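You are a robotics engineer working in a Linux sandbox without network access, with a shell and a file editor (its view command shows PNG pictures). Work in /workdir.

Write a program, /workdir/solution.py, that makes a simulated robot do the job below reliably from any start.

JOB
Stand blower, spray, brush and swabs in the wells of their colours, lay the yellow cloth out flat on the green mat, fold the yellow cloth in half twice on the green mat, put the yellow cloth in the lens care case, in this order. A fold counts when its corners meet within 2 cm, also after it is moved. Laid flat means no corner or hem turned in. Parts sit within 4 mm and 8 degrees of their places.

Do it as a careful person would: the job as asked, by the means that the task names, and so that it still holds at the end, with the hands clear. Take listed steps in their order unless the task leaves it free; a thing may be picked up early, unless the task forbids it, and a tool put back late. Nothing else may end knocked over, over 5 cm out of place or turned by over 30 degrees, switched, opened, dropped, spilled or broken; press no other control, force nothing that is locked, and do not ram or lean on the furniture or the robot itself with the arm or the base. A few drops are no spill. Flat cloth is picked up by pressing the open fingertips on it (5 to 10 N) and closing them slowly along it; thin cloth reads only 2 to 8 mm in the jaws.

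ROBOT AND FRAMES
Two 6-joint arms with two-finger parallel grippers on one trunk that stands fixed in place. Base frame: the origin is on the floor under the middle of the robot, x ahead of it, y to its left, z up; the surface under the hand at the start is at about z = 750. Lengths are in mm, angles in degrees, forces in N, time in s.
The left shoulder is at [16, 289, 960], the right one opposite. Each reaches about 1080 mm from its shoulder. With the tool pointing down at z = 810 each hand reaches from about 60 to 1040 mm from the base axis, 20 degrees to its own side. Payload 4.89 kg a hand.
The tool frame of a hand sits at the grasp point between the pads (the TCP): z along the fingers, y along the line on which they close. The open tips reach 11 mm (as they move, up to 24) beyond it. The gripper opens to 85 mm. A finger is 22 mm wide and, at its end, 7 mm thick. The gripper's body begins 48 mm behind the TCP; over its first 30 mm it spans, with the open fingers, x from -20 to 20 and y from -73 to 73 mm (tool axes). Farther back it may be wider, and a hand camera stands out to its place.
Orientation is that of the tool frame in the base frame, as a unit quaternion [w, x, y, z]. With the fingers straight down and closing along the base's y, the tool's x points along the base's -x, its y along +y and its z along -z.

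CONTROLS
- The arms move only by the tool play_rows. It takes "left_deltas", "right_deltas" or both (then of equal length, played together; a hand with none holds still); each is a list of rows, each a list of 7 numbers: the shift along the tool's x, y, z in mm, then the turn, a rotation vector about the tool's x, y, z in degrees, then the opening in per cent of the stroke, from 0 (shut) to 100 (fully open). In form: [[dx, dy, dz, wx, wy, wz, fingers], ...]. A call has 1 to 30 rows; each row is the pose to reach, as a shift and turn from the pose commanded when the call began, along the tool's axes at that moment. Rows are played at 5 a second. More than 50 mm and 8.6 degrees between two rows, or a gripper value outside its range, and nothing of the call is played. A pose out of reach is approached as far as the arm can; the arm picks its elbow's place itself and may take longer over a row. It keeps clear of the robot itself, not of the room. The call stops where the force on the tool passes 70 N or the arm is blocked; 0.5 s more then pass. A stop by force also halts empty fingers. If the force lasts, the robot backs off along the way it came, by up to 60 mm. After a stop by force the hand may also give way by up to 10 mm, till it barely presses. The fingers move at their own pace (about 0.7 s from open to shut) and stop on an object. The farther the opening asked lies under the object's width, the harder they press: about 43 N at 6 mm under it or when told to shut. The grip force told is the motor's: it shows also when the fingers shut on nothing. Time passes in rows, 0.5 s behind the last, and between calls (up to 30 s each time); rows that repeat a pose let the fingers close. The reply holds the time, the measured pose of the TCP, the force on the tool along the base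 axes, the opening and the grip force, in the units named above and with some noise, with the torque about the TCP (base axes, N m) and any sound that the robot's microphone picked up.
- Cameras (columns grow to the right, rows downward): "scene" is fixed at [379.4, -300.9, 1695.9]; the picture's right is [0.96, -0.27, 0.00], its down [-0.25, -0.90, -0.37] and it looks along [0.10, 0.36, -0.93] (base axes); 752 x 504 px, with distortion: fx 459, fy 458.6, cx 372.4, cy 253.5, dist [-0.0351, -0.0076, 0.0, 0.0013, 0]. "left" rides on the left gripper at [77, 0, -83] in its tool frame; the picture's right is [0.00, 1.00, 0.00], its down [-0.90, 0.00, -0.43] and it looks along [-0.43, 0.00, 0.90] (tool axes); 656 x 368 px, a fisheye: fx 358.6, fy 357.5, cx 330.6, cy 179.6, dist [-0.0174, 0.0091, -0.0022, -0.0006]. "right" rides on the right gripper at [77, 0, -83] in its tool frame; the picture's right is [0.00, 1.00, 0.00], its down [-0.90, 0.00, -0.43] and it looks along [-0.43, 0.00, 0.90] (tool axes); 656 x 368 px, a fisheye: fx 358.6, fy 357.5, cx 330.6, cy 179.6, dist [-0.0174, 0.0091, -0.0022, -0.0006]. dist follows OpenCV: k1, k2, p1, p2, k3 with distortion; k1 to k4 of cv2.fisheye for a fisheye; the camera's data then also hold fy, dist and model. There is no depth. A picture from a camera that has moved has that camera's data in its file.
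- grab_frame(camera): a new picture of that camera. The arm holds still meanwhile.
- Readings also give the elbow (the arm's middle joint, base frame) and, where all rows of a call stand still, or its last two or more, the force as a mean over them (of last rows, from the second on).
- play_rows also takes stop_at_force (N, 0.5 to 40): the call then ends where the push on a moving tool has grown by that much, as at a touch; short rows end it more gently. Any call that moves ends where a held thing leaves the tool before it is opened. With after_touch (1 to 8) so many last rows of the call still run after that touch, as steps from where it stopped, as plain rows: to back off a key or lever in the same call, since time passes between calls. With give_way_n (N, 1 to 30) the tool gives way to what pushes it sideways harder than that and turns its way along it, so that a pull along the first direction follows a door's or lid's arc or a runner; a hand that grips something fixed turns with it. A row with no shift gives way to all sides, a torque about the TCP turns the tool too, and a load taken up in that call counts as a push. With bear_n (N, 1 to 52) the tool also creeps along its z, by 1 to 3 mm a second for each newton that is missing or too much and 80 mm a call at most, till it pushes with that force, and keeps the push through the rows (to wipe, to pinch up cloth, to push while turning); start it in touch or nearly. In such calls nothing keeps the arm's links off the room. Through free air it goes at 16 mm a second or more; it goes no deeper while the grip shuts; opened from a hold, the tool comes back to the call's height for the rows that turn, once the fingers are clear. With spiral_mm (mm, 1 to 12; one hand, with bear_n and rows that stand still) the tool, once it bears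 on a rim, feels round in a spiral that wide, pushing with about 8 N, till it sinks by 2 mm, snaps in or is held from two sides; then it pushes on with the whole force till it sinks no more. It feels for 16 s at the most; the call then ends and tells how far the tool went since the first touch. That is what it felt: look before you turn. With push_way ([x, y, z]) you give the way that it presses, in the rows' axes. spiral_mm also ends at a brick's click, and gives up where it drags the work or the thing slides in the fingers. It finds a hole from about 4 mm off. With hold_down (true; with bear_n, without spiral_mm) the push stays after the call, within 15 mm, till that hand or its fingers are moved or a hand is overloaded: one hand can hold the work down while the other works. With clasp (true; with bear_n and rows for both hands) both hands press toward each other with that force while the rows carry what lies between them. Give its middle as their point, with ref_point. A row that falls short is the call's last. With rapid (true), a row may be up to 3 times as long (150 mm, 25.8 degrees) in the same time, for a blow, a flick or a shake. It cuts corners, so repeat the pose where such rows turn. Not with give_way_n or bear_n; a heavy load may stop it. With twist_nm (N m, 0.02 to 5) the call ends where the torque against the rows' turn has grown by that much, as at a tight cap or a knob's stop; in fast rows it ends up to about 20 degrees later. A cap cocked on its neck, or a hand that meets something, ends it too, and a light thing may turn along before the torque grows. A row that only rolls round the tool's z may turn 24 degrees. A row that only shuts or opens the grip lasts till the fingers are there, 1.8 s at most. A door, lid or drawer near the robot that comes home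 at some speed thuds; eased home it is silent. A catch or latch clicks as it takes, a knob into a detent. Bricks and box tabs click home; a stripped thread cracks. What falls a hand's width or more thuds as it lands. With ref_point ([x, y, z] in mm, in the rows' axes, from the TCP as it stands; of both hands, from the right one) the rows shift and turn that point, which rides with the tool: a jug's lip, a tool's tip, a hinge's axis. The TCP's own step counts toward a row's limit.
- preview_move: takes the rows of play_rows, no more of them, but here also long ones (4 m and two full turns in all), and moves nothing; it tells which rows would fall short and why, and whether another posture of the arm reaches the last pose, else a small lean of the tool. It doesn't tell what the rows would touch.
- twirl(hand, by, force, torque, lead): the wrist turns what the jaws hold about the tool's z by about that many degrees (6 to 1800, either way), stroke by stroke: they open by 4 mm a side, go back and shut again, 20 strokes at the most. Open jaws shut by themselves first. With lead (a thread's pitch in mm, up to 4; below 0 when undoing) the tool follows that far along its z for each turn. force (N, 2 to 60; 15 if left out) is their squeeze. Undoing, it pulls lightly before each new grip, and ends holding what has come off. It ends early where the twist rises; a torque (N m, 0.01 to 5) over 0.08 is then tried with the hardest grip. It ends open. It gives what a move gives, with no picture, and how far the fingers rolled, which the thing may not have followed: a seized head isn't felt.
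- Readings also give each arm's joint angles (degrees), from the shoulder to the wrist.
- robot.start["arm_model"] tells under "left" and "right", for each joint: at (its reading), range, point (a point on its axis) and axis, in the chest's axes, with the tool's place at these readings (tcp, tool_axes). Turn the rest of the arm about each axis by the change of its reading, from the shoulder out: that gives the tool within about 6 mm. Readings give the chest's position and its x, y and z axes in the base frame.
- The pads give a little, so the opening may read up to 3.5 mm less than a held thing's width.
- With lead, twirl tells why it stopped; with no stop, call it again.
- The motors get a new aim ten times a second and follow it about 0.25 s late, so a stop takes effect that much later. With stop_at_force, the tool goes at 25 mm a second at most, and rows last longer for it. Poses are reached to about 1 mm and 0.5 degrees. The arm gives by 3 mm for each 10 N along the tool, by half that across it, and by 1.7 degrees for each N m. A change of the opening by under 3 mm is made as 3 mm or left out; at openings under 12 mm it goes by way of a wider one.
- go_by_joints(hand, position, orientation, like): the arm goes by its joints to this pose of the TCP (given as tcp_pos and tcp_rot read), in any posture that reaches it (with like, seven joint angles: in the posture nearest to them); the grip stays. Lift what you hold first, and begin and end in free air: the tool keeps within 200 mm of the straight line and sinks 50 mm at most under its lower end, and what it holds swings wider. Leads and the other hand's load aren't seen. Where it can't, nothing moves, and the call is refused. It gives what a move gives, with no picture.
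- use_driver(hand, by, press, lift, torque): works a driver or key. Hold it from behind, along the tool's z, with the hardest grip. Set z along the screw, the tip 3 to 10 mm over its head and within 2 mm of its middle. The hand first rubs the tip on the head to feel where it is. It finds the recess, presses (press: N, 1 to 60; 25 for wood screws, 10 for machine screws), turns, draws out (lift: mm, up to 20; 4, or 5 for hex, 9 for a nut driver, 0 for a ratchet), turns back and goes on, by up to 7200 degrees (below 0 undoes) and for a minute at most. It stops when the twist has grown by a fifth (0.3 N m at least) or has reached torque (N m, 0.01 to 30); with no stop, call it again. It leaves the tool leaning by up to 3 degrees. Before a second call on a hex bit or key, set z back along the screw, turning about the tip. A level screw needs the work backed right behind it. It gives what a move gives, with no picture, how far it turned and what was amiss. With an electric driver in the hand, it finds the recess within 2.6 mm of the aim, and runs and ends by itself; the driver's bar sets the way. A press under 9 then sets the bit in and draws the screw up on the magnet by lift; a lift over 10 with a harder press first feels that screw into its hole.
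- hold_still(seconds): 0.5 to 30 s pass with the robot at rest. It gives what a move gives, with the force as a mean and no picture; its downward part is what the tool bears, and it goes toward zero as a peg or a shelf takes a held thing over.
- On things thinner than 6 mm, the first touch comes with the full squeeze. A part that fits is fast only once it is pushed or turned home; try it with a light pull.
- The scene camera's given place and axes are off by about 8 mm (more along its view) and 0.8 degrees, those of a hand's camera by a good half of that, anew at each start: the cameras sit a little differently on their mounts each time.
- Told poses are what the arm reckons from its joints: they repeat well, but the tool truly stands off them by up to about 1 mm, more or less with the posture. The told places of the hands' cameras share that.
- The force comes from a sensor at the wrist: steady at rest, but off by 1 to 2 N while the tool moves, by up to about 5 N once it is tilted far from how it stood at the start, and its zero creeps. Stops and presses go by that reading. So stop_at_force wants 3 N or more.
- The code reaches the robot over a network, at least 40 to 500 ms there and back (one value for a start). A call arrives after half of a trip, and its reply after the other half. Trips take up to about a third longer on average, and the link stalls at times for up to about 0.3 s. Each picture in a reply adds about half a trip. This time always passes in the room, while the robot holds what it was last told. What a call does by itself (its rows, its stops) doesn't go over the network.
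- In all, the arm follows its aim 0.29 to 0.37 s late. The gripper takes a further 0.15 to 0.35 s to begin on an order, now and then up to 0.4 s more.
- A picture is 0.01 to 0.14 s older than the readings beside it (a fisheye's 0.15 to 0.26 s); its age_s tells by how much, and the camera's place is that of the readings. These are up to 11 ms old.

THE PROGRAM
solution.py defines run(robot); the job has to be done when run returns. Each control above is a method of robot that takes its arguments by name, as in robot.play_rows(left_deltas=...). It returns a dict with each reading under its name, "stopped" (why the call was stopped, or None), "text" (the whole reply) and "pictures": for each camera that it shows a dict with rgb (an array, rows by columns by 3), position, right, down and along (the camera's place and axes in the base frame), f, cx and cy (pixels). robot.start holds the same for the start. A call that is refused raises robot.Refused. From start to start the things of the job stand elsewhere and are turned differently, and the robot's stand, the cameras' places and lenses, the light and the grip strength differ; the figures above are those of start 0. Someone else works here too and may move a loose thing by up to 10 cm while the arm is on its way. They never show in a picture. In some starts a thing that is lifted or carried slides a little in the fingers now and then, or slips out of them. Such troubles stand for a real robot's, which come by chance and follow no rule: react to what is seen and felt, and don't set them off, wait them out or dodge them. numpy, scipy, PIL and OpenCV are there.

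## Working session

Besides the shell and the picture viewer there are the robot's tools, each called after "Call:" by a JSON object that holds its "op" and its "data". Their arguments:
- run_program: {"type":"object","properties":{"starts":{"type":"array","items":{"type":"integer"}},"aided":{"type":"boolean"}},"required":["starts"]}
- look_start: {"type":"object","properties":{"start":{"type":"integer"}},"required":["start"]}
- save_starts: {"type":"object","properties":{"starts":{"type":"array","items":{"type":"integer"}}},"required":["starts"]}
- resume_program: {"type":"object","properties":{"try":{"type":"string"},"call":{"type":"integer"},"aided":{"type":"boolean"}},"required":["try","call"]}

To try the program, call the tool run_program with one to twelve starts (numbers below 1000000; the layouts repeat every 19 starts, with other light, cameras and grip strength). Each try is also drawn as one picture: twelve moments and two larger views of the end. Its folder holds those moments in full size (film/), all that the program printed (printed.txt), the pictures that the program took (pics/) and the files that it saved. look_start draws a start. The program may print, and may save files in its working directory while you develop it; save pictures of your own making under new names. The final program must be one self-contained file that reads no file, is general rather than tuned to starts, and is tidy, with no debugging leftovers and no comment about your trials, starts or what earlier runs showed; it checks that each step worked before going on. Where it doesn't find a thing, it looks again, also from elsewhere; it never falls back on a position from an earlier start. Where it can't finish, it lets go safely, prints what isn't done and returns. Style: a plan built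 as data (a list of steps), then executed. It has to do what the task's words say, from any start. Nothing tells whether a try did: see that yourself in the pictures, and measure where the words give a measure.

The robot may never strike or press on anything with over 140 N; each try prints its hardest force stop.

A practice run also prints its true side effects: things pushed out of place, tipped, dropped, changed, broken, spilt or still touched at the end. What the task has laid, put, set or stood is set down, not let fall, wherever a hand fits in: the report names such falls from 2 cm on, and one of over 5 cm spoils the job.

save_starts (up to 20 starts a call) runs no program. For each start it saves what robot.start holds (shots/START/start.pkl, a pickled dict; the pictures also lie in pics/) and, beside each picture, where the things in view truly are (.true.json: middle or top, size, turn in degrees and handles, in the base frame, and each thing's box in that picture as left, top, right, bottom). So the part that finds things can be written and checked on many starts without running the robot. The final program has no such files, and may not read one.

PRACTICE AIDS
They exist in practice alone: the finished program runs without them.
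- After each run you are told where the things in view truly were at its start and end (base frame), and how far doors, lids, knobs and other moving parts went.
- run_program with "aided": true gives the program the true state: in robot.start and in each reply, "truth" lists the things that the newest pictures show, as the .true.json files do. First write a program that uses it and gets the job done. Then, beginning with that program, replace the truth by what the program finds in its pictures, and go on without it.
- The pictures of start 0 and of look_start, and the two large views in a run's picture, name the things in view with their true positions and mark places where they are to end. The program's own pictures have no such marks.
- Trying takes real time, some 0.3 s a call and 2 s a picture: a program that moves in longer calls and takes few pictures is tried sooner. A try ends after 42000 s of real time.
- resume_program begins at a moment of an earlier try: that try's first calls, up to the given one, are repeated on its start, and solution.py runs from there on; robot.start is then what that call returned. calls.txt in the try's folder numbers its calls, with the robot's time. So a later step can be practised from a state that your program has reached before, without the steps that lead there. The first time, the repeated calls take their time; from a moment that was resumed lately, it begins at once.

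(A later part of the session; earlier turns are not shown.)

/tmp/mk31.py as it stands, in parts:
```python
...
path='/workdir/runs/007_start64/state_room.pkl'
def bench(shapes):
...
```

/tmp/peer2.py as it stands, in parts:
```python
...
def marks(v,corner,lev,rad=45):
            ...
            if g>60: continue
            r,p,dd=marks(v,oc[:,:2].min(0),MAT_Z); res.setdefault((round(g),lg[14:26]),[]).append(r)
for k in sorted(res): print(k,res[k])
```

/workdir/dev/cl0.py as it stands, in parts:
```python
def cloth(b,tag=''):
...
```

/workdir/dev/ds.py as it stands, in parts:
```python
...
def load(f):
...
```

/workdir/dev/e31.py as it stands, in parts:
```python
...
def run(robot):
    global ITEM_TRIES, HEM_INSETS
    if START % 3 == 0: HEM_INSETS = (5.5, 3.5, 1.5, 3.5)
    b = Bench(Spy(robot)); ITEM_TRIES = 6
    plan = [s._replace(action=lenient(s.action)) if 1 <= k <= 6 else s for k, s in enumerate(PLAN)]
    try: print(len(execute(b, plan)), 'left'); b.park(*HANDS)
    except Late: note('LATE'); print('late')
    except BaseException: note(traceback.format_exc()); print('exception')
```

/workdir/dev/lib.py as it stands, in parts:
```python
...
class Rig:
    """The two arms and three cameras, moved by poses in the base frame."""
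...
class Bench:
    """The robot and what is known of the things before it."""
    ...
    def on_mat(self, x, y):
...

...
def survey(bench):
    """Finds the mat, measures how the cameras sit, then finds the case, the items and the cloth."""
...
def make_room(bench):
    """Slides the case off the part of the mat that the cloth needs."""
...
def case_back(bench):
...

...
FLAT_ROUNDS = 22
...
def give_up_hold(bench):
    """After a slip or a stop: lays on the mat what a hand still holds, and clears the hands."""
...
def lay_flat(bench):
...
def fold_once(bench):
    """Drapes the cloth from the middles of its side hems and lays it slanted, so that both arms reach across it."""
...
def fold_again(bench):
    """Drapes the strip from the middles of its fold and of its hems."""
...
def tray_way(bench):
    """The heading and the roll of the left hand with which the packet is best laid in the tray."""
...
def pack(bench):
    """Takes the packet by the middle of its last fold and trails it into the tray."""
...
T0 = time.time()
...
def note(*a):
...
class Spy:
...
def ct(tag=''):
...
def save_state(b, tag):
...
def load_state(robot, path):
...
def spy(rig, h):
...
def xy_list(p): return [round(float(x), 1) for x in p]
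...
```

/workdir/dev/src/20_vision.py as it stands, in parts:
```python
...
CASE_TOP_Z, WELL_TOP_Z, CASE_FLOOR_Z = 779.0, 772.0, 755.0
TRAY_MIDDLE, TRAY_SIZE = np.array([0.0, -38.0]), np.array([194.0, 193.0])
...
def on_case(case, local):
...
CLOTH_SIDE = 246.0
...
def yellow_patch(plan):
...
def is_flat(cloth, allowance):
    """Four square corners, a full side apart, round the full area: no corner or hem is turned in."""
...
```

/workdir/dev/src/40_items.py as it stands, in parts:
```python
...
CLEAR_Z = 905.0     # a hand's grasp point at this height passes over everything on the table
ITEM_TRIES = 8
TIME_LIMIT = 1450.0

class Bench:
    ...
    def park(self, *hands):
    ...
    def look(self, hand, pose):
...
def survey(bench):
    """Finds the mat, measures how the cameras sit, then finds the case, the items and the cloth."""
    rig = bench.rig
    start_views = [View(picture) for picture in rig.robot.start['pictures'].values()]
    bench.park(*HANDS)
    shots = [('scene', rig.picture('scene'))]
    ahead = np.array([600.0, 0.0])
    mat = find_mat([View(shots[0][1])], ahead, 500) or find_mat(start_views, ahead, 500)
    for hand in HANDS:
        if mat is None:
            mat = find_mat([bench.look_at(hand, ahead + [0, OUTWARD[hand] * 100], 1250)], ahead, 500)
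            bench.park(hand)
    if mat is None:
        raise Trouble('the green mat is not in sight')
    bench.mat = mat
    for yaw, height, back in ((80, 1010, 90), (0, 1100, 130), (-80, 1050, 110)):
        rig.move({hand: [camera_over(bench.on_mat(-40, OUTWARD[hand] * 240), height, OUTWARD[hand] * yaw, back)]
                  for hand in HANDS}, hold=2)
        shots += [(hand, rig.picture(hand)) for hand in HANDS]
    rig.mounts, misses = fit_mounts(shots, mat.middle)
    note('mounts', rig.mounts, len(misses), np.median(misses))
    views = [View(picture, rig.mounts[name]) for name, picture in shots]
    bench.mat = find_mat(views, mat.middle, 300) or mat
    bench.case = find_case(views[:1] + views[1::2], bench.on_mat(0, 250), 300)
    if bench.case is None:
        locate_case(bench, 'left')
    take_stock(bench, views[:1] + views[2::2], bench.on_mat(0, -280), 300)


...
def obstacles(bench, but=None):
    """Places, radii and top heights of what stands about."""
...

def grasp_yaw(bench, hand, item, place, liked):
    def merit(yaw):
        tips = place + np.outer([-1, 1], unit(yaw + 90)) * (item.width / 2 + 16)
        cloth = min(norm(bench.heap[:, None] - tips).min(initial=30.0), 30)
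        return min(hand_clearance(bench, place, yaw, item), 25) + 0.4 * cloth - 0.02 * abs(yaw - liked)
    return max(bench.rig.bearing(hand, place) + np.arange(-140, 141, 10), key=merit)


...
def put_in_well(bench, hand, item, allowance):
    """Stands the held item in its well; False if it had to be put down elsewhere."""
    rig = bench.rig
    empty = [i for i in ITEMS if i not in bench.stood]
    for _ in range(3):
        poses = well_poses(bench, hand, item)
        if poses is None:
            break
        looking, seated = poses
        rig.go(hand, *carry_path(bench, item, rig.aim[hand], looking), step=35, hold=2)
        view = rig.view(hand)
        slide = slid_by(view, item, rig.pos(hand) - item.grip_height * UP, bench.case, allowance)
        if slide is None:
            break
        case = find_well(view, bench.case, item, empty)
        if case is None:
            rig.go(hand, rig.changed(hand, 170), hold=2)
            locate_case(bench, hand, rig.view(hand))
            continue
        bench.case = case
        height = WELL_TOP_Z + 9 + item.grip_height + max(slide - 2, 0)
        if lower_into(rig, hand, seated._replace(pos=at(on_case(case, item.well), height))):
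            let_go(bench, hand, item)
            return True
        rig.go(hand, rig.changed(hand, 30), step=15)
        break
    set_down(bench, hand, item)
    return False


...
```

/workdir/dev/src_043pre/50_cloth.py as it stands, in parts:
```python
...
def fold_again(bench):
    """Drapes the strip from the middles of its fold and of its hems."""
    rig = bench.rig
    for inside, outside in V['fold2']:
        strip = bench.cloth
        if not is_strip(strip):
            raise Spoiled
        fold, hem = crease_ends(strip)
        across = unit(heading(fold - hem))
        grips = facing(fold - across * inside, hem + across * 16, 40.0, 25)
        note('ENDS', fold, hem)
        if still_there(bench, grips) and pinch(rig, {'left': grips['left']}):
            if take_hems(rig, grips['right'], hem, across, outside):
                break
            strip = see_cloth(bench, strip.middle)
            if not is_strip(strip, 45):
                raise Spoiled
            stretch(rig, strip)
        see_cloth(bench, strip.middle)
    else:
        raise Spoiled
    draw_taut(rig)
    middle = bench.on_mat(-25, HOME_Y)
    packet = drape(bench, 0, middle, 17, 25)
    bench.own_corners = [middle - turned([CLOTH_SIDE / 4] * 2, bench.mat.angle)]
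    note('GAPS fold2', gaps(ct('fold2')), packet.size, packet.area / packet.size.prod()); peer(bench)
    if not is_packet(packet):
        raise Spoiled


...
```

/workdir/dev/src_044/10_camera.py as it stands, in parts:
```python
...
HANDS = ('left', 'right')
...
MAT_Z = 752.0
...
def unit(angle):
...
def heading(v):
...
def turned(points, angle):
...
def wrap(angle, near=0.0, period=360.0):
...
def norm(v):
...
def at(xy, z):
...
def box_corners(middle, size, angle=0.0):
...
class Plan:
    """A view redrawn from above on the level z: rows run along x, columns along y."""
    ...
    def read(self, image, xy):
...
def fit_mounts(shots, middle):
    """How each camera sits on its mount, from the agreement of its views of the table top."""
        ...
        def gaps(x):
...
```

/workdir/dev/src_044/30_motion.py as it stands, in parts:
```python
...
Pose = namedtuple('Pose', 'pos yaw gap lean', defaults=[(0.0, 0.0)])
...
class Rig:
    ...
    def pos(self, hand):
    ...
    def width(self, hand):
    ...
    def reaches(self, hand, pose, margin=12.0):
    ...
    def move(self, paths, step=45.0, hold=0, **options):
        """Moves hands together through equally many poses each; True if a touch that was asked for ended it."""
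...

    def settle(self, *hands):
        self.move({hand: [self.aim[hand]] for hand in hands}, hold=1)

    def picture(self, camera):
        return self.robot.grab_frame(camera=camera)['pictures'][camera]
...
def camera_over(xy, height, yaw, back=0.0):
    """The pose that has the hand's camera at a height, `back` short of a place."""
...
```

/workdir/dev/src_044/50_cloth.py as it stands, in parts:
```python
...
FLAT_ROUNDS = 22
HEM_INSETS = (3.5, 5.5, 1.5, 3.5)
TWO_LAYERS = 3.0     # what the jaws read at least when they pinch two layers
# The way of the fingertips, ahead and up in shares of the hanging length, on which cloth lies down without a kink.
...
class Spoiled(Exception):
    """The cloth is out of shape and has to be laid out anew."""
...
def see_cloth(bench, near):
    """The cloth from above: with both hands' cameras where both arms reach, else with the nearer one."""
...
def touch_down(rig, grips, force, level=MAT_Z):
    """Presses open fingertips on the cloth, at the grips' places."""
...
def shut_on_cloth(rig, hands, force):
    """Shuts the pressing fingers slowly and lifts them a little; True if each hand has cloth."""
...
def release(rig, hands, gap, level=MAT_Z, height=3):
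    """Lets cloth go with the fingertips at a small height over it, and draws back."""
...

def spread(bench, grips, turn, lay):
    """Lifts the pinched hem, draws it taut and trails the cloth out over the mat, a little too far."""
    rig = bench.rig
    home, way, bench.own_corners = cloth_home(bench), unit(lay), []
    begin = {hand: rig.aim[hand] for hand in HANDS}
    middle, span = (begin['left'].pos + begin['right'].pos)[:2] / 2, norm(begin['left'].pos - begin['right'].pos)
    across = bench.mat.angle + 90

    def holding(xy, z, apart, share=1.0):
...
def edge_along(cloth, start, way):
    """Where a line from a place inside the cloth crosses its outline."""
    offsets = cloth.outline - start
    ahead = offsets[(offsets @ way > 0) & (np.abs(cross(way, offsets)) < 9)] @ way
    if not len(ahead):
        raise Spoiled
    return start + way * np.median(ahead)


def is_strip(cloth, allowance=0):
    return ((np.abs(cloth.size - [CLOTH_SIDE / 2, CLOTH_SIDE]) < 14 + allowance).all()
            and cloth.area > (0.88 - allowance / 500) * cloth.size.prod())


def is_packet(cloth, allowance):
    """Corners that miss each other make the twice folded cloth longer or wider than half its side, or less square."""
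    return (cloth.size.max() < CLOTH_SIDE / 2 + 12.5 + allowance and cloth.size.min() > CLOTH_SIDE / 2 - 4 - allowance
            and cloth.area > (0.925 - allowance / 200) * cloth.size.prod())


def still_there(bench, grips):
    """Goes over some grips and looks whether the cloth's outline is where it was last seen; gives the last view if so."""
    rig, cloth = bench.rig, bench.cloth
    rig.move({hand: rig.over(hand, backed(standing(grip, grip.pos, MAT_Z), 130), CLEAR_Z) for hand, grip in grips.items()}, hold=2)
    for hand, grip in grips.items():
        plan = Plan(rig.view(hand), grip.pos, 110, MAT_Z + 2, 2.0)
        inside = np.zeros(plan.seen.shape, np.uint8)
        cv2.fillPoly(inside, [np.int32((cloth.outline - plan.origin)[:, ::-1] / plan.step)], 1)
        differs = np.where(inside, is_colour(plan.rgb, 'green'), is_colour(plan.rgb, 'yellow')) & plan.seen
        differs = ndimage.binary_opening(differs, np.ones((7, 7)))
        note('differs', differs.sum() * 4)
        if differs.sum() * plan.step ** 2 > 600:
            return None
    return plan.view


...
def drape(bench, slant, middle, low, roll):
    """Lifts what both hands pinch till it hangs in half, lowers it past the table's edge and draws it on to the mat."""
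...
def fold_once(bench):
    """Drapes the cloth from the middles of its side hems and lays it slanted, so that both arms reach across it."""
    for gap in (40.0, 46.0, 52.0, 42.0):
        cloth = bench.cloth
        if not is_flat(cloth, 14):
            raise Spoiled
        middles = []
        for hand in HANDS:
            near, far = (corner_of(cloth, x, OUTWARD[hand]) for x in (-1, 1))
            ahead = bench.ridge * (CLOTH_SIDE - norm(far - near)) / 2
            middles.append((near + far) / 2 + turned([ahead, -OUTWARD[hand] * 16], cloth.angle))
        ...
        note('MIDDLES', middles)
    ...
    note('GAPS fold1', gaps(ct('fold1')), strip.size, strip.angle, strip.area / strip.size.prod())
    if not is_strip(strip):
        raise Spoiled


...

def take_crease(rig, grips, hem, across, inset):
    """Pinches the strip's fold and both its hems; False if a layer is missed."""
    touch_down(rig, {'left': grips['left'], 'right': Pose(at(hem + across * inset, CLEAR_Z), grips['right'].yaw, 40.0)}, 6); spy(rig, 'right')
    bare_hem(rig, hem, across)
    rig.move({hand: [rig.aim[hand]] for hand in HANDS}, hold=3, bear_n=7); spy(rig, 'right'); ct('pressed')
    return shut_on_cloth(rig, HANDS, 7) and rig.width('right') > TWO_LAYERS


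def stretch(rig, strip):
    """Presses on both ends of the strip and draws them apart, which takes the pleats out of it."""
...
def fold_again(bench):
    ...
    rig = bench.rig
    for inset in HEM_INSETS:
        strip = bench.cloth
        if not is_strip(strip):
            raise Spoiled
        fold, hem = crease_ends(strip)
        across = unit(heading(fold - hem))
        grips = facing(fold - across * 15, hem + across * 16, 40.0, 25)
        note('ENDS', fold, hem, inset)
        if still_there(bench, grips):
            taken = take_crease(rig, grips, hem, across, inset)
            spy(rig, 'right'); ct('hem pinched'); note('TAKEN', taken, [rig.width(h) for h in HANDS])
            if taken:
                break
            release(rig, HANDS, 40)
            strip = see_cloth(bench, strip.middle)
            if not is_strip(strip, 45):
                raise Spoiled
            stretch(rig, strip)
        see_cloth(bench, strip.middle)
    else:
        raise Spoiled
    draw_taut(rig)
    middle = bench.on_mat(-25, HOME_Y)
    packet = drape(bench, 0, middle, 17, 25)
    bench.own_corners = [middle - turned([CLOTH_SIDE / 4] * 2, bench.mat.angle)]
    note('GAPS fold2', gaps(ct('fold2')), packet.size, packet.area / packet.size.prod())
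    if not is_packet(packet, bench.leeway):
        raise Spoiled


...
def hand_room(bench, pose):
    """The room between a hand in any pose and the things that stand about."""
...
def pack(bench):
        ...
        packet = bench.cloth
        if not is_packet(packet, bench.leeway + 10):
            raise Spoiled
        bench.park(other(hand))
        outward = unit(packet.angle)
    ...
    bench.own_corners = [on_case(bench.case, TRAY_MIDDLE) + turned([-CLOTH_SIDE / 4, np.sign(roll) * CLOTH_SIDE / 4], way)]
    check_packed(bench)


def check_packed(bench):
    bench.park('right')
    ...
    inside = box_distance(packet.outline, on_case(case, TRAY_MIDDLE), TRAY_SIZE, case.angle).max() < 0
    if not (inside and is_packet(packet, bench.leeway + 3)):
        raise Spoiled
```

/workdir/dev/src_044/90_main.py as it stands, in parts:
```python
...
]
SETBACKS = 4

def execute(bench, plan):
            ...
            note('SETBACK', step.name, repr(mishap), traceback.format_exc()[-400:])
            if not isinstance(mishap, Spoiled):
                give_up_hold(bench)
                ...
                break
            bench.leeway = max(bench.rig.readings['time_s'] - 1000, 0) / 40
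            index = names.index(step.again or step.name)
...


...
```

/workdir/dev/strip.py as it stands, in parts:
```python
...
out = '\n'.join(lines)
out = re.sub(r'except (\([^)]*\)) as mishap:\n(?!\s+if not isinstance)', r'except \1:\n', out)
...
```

```bash
cd /workdir/dev; cp -r src src_045pre; python3 - <<'E'
import re
p='src/50_cloth.py'; s=open(p).read()
def rep(a,b,n=1):
    global s
    assert s.count(a)>=1,(a,s.count(a))
    if n==1: assert s.count(a)==1,(a,s.count(a))
    s=s.replace(a,b)
rep("HEM_INSETS = (3.5, 5.5, 1.5, 3.5)\n","HEM_SPREAD = 15.0    # how far inside a neat packet's outline a hem may lie\n")
rep('''def is_packet(cloth, allowance):
    """Corners that miss each other make the twice folded cloth longer or wider than half its side, or less square."""
    return (cloth.size.max() < CLOTH_SIDE / 2 + 12.5 + allowance and cloth.size.min() > CLOTH_SIDE / 2 - 4 - allowance
            and cloth.area > (0.925 - allowance / 200) * cloth.size.prod())
''','''def is_packet(cloth, allowance, slack=0.0):
    """Corners that miss each other make the twice folded cloth longer or shorter than half its side, or less square."""
    return (cloth.size.max() < CLOTH_SIDE / 2 + 12.5 + slack + allowance and cloth.size.min() > CLOTH_SIDE / 2 + 1 - allowance
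            and cloth.area > (0.925 - (slack + allowance) / 200) * cloth.size.prod())


def close_pose(bench, hand, xy, level, way):
    """The lowest pose from which a hand's camera looks along a heading at a place, clear of the things that stand about."""
    bearing = bench.rig.bearing(hand, xy)
    yaw = np.clip(wrap(way, bearing), bearing - 150, bearing + 150)
    for height, back in ((135, 115), (165, 90), (195, 65), (225, 40), (255, 20)):
        pose = camera_over(xy, level + height, yaw, back)
        sight = np.linspace(at(xy, level), at(xy - unit(yaw) * back, level + height), 20)
        hidden = any(((norm(sight[:, :2] - place) < radius + 8) & (sight[:, 2] < top)).any() for place, radius, top in obstacles(bench))
        if bench.rig.reaches(hand, pose) and hand_room(bench, pose) > 14 and not hidden:
            return pose
    return None


def hem_spread(view, corner, level):
    """How far inside the outline the shadows of hems lie, round a corner of the packet."""
    plan = Plan(view, corner, 60, level + 6, 0.6)
    patch = yellow_patch(plan)
    depth = ndimage.distance_transform_edt(patch | ~plan.seen) * plan.step
    light, weight = np.log(plan.rgb.sum(axis=-1) + 10.0), 1.0 * (patch & (depth > 1.5))
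    wide, fine = (cv2.GaussianBlur(light * weight, (0, 0), sigma) / np.maximum(cv2.GaussianBlur(weight, (0, 0), sigma), 1e-3)
                  for sigma in (5.0, 1.33))
    shadows = (wide - fine > 0.08) & patch & ndimage.binary_erosion(plan.seen, iterations=6) & (norm(plan.xy - corner) < 45)
    return depth[shadows].max(initial=0.0)


def check_packet(bench, level, slack=0.0):
    """Measures the packet, then looks closely from two sides for a corner that is turned in or lies short of the others."""
    packet = bench.cloth
    if not is_packet(packet, bench.leeway, slack):
        raise Spoiled('the folded cloth measures {:.0f} by {:.0f} mm'.format(*packet.size))
    corner = min(box_corners(packet.middle, packet.size, packet.angle), key=lambda xy: norm(xy - bench.own_corners[0]))
    bench.park('right')
    for side in (-45, 45):
        if pose := close_pose(bench, 'left', corner, level, heading(packet.middle - corner) + side):
            spread = hem_spread(bench.look('left', pose), corner, level)
            note('PEER', spread, xy_list(corner), level, pose.pos[2] - level, pose.yaw, gaps(ct('peer')))
            if spread > HEM_SPREAD + bench.leeway:
                raise Spoiled(f'a hem lies {spread:.0f} mm inside the others')
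''')
rep("plan.step ** 2 > 600","plan.step ** 2 > 1800")
rep('''def take_crease(rig, grips, hem, across, inset):
    """Pinches the strip's fold and both its hems; False if a layer is missed."""
    touch_down(rig, {'left': grips['left'], 'right': Pose(at(hem + across * inset, CLEAR_Z), grips['right'].yaw, 40.0)}, 6); spy(rig, 'right')''',
'''def take_crease(rig, grips, hem, across):
    """Pinches the strip's fold and both its hems."""
    touch_down(rig, {'left': grips['left'], 'right': Pose(at(hem + across * 3.5, CLEAR_Z), grips['right'].yaw, 40.0)}, 6)''')
rep("hold=3, bear_n=7); spy(rig, 'right'); ct('pressed')\n    return shut_on_cloth(rig, HANDS, 7) and rig.width('right') > TWO_LAYERS","hold=3, bear_n=7)\n    return shut_on_cloth(rig, HANDS, 7)")
s=re.sub(r'def stretch\(rig, strip\):.*?\n\n\n(?=def draw_taut)','',s,flags=re.S)
rep('''    for inset in HEM_INSETS:
        strip = bench.cloth
        if not is_strip(strip):
            raise Spoiled
''','''    for _ in range(3):
        strip = bench.cloth
        check_strip(strip)
''')
rep("note('ENDS', fold, hem, inset)","note('ENDS', fold, hem)")
rep('''            taken = take_crease(rig, grips, hem, across, inset)
            spy(rig, 'right'); ct('hem pinched'); note('TAKEN', taken, [rig.width(h) for h in HANDS])
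            if taken:
                break
            release(rig, HANDS, 40)
            strip = see_cloth(bench, strip.middle)
            if not is_strip(strip, 45):
                raise Spoiled
            stretch(rig, strip)
        see_cloth(bench, strip.middle)
    else:
        raise Spoiled
''','''            if take_crease(rig, grips, hem, across):
                note('TAKEN', True, [rig.width(h) for h in HANDS])
                break
            release(rig, HANDS, 40)
        see_cloth(bench, strip.middle)
    else:
        raise Spoiled('the hands get no hold')
''')
rep('''    packet = drape(bench, 0, middle, 17, 25)
    bench.own_corners = [middle - turned([CLOTH_SIDE / 4] * 2, bench.mat.angle)]
    note('GAPS fold2', gaps(ct('fold2')), packet.size, packet.area / packet.size.prod())
    if not is_packet(packet, bench.leeway):
        raise Spoiled
''','''    drape(bench, 0, middle, 17, 25)
    bench.own_corners = [middle - turned([CLOTH_SIDE / 4] * 2, bench.mat.angle)]
    note('GAPS fold2', gaps(ct('fold2')), bench.cloth.size, bench.cloth.area / bench.cloth.size.prod())
    check_packet(bench, MAT_Z)
''')
rep('''def is_strip(cloth, allowance=0):
    return ((np.abs(cloth.size - [CLOTH_SIDE / 2, CLOTH_SIDE]) < 14 + allowance).all()
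            and cloth.area > (0.88 - allowance / 500) * cloth.size.prod())
''','''def check_strip(cloth):
    if np.abs(cloth.size - [CLOTH_SIDE / 2, CLOTH_SIDE]).max() > 14 or cloth.area < 0.88 * cloth.size.prod():
        raise Spoiled('the folded cloth measures {:.0f} by {:.0f} mm'.format(*cloth.size))
''')
rep("    if not is_strip(strip):\n        raise Spoiled\n","    check_strip(strip)\n")
rep("        if not is_flat(cloth, 14):\n            raise Spoiled\n","        if not is_flat(cloth, 14):\n            raise Spoiled('the cloth no longer lies flat')\n")
rep("    if not len(ahead):\n        raise Spoiled\n","    if not len(ahead):\n        raise Spoiled('the cloth has no clear edge')\n")
rep("        if not is_packet(packet, bench.leeway + 10):\n            raise Spoiled\n","        if not is_packet(packet, bench.leeway + 10):\n            raise Spoiled('the folded cloth has lost its shape')\n")
rep("    else:\n        raise Spoiled\n","    else:\n        raise Spoiled('the hands get no hold')\n",2)
rep("way)]\n    check_packed(bench)\n","way)]\n    check_packed(bench)\n    check_packet(bench, CASE_FLOOR_Z, 4.5)\n")
rep('''    if not (inside and is_packet(packet, bench.leeway + 3)):
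        raise Spoiled''','''    if not (inside and is_packet(packet, bench.leeway + 10)):
        raise Spoiled('the cloth does not lie folded in the tray')''')
rep("def spread(bench, grips, turn, lay):","def spread(bench, turn, lay):")
rep("spread(bench, grips, turn, lay)","spread(bench, turn, lay)")
rep("""            spread = hem_spread(bench.look('left', pose), corner, level)
            note('PEER', spread, xy_list(corner), level, pose.pos[2] - level, pose.yaw, gaps(ct('peer')))
            if spread > HEM_SPREAD + bench.leeway:
                raise Spoiled(f'a hem lies {spread:.0f} mm inside the others')""","""            depth = hem_depth(bench.look('left', pose), corner, level)
            note('PEER', depth, xy_list(corner), level, pose.pos[2] - level, pose.yaw, gaps(ct('peer')))
            if depth > HEM_DEPTH + bench.leeway:
                raise Spoiled(f'a hem lies {depth:.0f} mm inside the others')""")
s=s.replace('hem_spread','hem_depth').replace('HEM_SPREAD = 15.0 ','HEM_DEPTH = 15.0  ')
# the hand's balls are needed before the folding
m=re.search(r"# Balls round the gripper.*?default=100.0\)\n\n\n",s,flags=re.S); blk=m[0]; s=s.replace(blk,'')
open(p,'w').write(s)
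p='src/40_items.py'; s=open(p).read()
rep("def grasp_yaw(",blk+"def grasp_yaw(")
rep("TIME_LIMIT = 1450.0","TIME_LIMIT = 1900.0")
rep("rig.mounts, misses = fit_mounts(shots, mat.middle)\n    note('mounts', rig.mounts, len(misses), np.median(misses))","rig.mounts = fit_mounts(shots, mat.middle)\n    note('mounts', rig.mounts)")
open(p,'w').write(s)
p='src/30_motion.py'; s=open(p).read()
rep('''    def settle(self, *hands):
        self.move({hand: [self.aim[hand]] for hand in hands}, hold=1)

''','')
open(p,'w').write(s)
p='src/90_main.py'; s=open(p).read()
rep("SETBACKS = 4","SETBACKS = 9")
rep("['time_s'] - 1000, 0) / 40","['time_s'] - (TIME_LIMIT - 450), 0) / 40")
rep("            if not isinstance(mishap, Spoiled):","            print(f'Setback at \"{step.name}\": {mishap}')\n            if not isinstance(mishap, Spoiled):")
open(p,'w').write(s)
E
sed -n 195,219p src/10_camera.py; sed -n 352,365p src/20_vision.py; grep -n "raise Spoiled$\|is_strip\|mind_time" src/*.py; grep -n "^CASE_\|^TRAY_\|^ITEMS\|Item(" src/*.py
```

```text
def fit_mounts(shots, middle):
    """How each camera sits on its mount, from the agreement of its views of the table top."""
    names = sorted({name for name, _ in shots})
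    spread = np.concatenate([[8, 8, 12, 0.8, 0.8, 0.8] if n == 'scene' else [4, 4, 4, 0.5, 0.5, 0.5]
                             for n in names])
    values, misses = np.zeros(6 * len(names)), np.zeros(0)
    for search in (26, 6):
        mounts = dict(zip(names, values.reshape(-1, 6)))
        views = [(name, View(picture, mounts[name])) for name, picture in shots]
        links = [(a, b, *common_marks(a[1], b[1], middle, search))
                 for a, b in itertools.combinations(views, 2)]

        def gaps(x):
            trial = dict(zip(names, x.reshape(-1, 6)))
            out = []
            for a, b, rays_a, rays_b, levels in links:
                (eye_a, axes_a), (eye_b, axes_b) = a[1].pose(trial[a[0]]), b[1].pose(trial[b[0]])
                out.append(hit_level(eye_a, rays_a @ axes_a.T, levels) - hit_level(eye_b, rays_b @ axes_b.T, levels))
            return np.concatenate(out)

        for scale in (4.0, 0.7):
            values = least_squares(lambda x: np.concatenate([gaps(x).ravel(), x / spread]), values,
                                   loss='cauchy', f_scale=scale, x_scale=spread, max_nfev=25).x
        misses = norm(gaps(values))
    return dict(zip(names, values.reshape(-1, 6))), misses


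def paint_places(views, item, case, near):
    """The middles of patches of an item's colour and size, the nearest first."""
    places = []
    for view in views:
        plan = Plan(view, near, 600, TABLE_Z + 25, 3.0)
        paint = view.sample(paint_of(view, item, case)[0], np.dstack([plan.xy, np.full(plan.seen.shape, plan.z)]))
        count, _, stats, middles = cv2.connectedComponentsWithStats(np.uint8(ndimage.binary_opening(paint > 0.5, np.ones((3, 3)))))
        for area, place in zip(stats[1:, cv2.CC_STAT_AREA] * 9, plan.place(middles[1:])):
            if 200 < area < 6000 and all(norm(place - known) > 45 for known in places):
                places.append(place)
    return sorted(places, key=lambda place: norm(place - near))

src/40_items.py:29:    def mind_time(self):
src/40_items.py:378:        bench.mind_time()
src/50_cloth.py:322:        bench.mind_time()
src/20_vision.py:97:ITEMS = (
src/20_vision.py:98:    Item('blower', 'orange', [('orange', [(0, 17), (20, 17), (32, 22), (52, 22), (68, 8)]),
src/20_vision.py:100:    Item('spray', 'blue', [('blue', [(0, 15), (58, 15)]),
src/20_vision.py:102:    Item('brush', 'green', [('green', [(0, 11), (48, 11)]), (None, [(48, 8.5), (60, 8.5)]),
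src/20_vision.py:104:    Item('swabs', 'purple', [('purple', [(0, 13), (62, 13)]),
src/20_vision.py:222:CASE_SIZE = np.array([200.0, 275.0])
src/20_vision.py:223:CASE_TOP_Z, WELL_TOP_Z, CASE_FLOOR_Z = 779.0, 772.0, 755.0
src/20_vision.py:224:TRAY_MIDDLE, TRAY_SIZE = np.array([0.0, -38.0]), np.array([194.0, 193.0])
src/20_vision.py:225:CASE_WALLS = [((-98.5, -136), (-98.5, 136)), ((98.5, -136), (98.5, 136)), ((-98.5, -136), (98.5, -136)),
```

```bash
cd /workdir/dev; python3 - <<'E'
p='src/10_camera.py'; s=open(p).read()
s=s.replace("values, misses = np.zeros(6 * len(names)), np.zeros(0)","values = np.zeros(6 * len(names))").replace("        misses = norm(gaps(values))\n","").replace("values.reshape(-1, 6))), misses","values.reshape(-1, 6)))")
open(p,'w').write(s)
p='src/20_vision.py'; s=open(p).read()
s=s.replace("        count, _, stats, middles = cv2.connectedComponentsWithStats(np.uint8(ndimage.binary_opening(paint > 0.5, np.ones((3, 3)))))","        stats, middles = cv2.connectedComponentsWithStats(np.uint8(ndimage.binary_opening(paint > 0.5, np.ones((3, 3)))))[2:]")
open(p,'w').write(s)
E
cat > e32.py <<'E'
class Late(BaseException): pass
_play = Rig.play
def _timed(s, rows, options):
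    if time.time() - T0 > 3300: raise Late
    return _play(s, rows, options)
Rig.play = _timed
def run(robot):
    global FLAT_ROUNDS, HEM_DEPTH
    b = Bench(Spy(robot)); FLAT_ROUNDS = 10; HEM_DEPTH = 99; b.leeway = 9
    try:
        survey(b)
        for cycle in range(4):
            try:
                make_room(b)
                try: lay_flat(b)
                except Trouble as e:
                    note('NOT FLAT', e)
                    if not is_flat(see_cloth(b, b.cloth.middle), 14): continue
                save_state(b, f'flat{cycle}'); fold_once(b); save_state(b, f'strip{cycle}')
                fold_again(b); save_state(b, f'packet{cycle}')
                pack(b); note('PACKED'); save_state(b, f'tray{cycle}')
                case_back(b); check_packed(b); note('BACK')
            except (Spoiled, Slipped, Blocked, Trouble, robot.Refused) as e:
                note('SETBACK', repr(e), traceback.format_exc()[-300:])
                if not isinstance(e, Spoiled): give_up_hold(b)
    except Late: note('LATE')
    except BaseException: note(traceback.format_exc()); print('exception')
E
sed -i 's/, HEM_INSETS//; /HEM_INSETS/d' e31.py
./mk.sh e32.py; python3 /tmp/mk31.py; python3 strip.py; cat > /tmp/cp.py <<'E'
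import sys; sys.path.insert(0,'/workdir/dev')
from ds import *
import lib, glob
class R:  pass
for st in range(228,246):
    fs=sorted(glob.glob(f'/workdir/runs/044_start{st}/state_6.pkl'))
    if not fs: continue
    r=R(); r.start=pickle.load(open(f'/workdir/shots/{st%19}/start.pkl','rb'))
    b=load_state(r,fs[0]); way,roll=tray_way(b); tray=on_case(b.case,TRAY_MIDDLE); out=[]
    for mid,c,lev in ((b.on_mat(-25,-14),turned([-64,-64],b.mat.angle),MAT_Z),(tray,turned([-66,np.sign(roll)*66],way),CASE_FLOOR_Z)):
        for side in (-45,45):
            p=close_pose(b,'left',mid+c,lev,heading(-c)+side); out.append(None if p is None else (int(p.pos[2]+83-lev),int(p.yaw)))
    print(st,int(way),roll,out)
E
python3 /tmp/cp.py
cat > /tmp/peer3.py <<'E'
exec(open('/tmp/peer2.py').read().replace("r,p,dd=marks(v,oc[:,:2].min(0),MAT_Z);","r=round(hem_depth(v,oc[:,:2].min(0),MAT_Z));"))
E
python3 /tmp/peer3.py
```

```text
done lay_flat 88; done fold_once 36; done fold_again 62; done pack 54; hang ok
undefined {'mishap'}
unused set()
long lines [(1087, 137), (1971, 136)] semicolons ['Lengths are in mm, angles in degrees, forces in N; places are in the base frame.', "    print('Not done: ' + '; '.join(undone) if undone else 'The job is done.')"]
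2304 lines
228 0 -90 [(135, 0), (135, 90), (135, 0), (135, 89)]
229 68 -90 [(135, 0), (135, 90), (135, 68), (135, 142)]
231 92 -90 [(135, 0), (135, 89), (135, 92), (135, -148)]
233 19 -90 [(135, 0), (135, 90), (135, 19), (135, 109)]
234 66 -90 [(135, 0), (135, 90), (135, 66), (165, 144)]
237 -30 -90 [(135, 0), (135, 90), (135, -30), (135, 59)]
238 12 -90 [(135, 0), (135, 89), (135, 12), (165, 102)]
239 36 -90 [(135, 0), (135, 90), (135, 36), (165, 126)]
240 29 -90 [(135, 0), (135, 89), (135, 29), (135, 119)]
241 17 -90 [(135, 0), (135, 90), (135, 17), (135, 107)]
244 4 -90 [(135, 0), (135, 90), (135, 4), (165, 94)]
245 79 -90 [(135, 0), (135, 90), (135, 79), (135, 144)]
(15, '041_start173') [11, 10]
(15, '041_start181') [11, 8]
(15, '041_start184') [7, 14]
(16, '038_start195') [12, 8]
(17, '038_start196') [6, 7]
(17, '038_start200') [11, 8]
(22, '038_start201') [17, 20]
(26, '038_start193') [24, 18]
(30, '038_start191') [18, 16]
(30, '041_start172') [19, 15]
(34, '038_start199') [25, 22]
(37, '038_start206') [17, 17]
(39, '038_start190') [23, 16]
```

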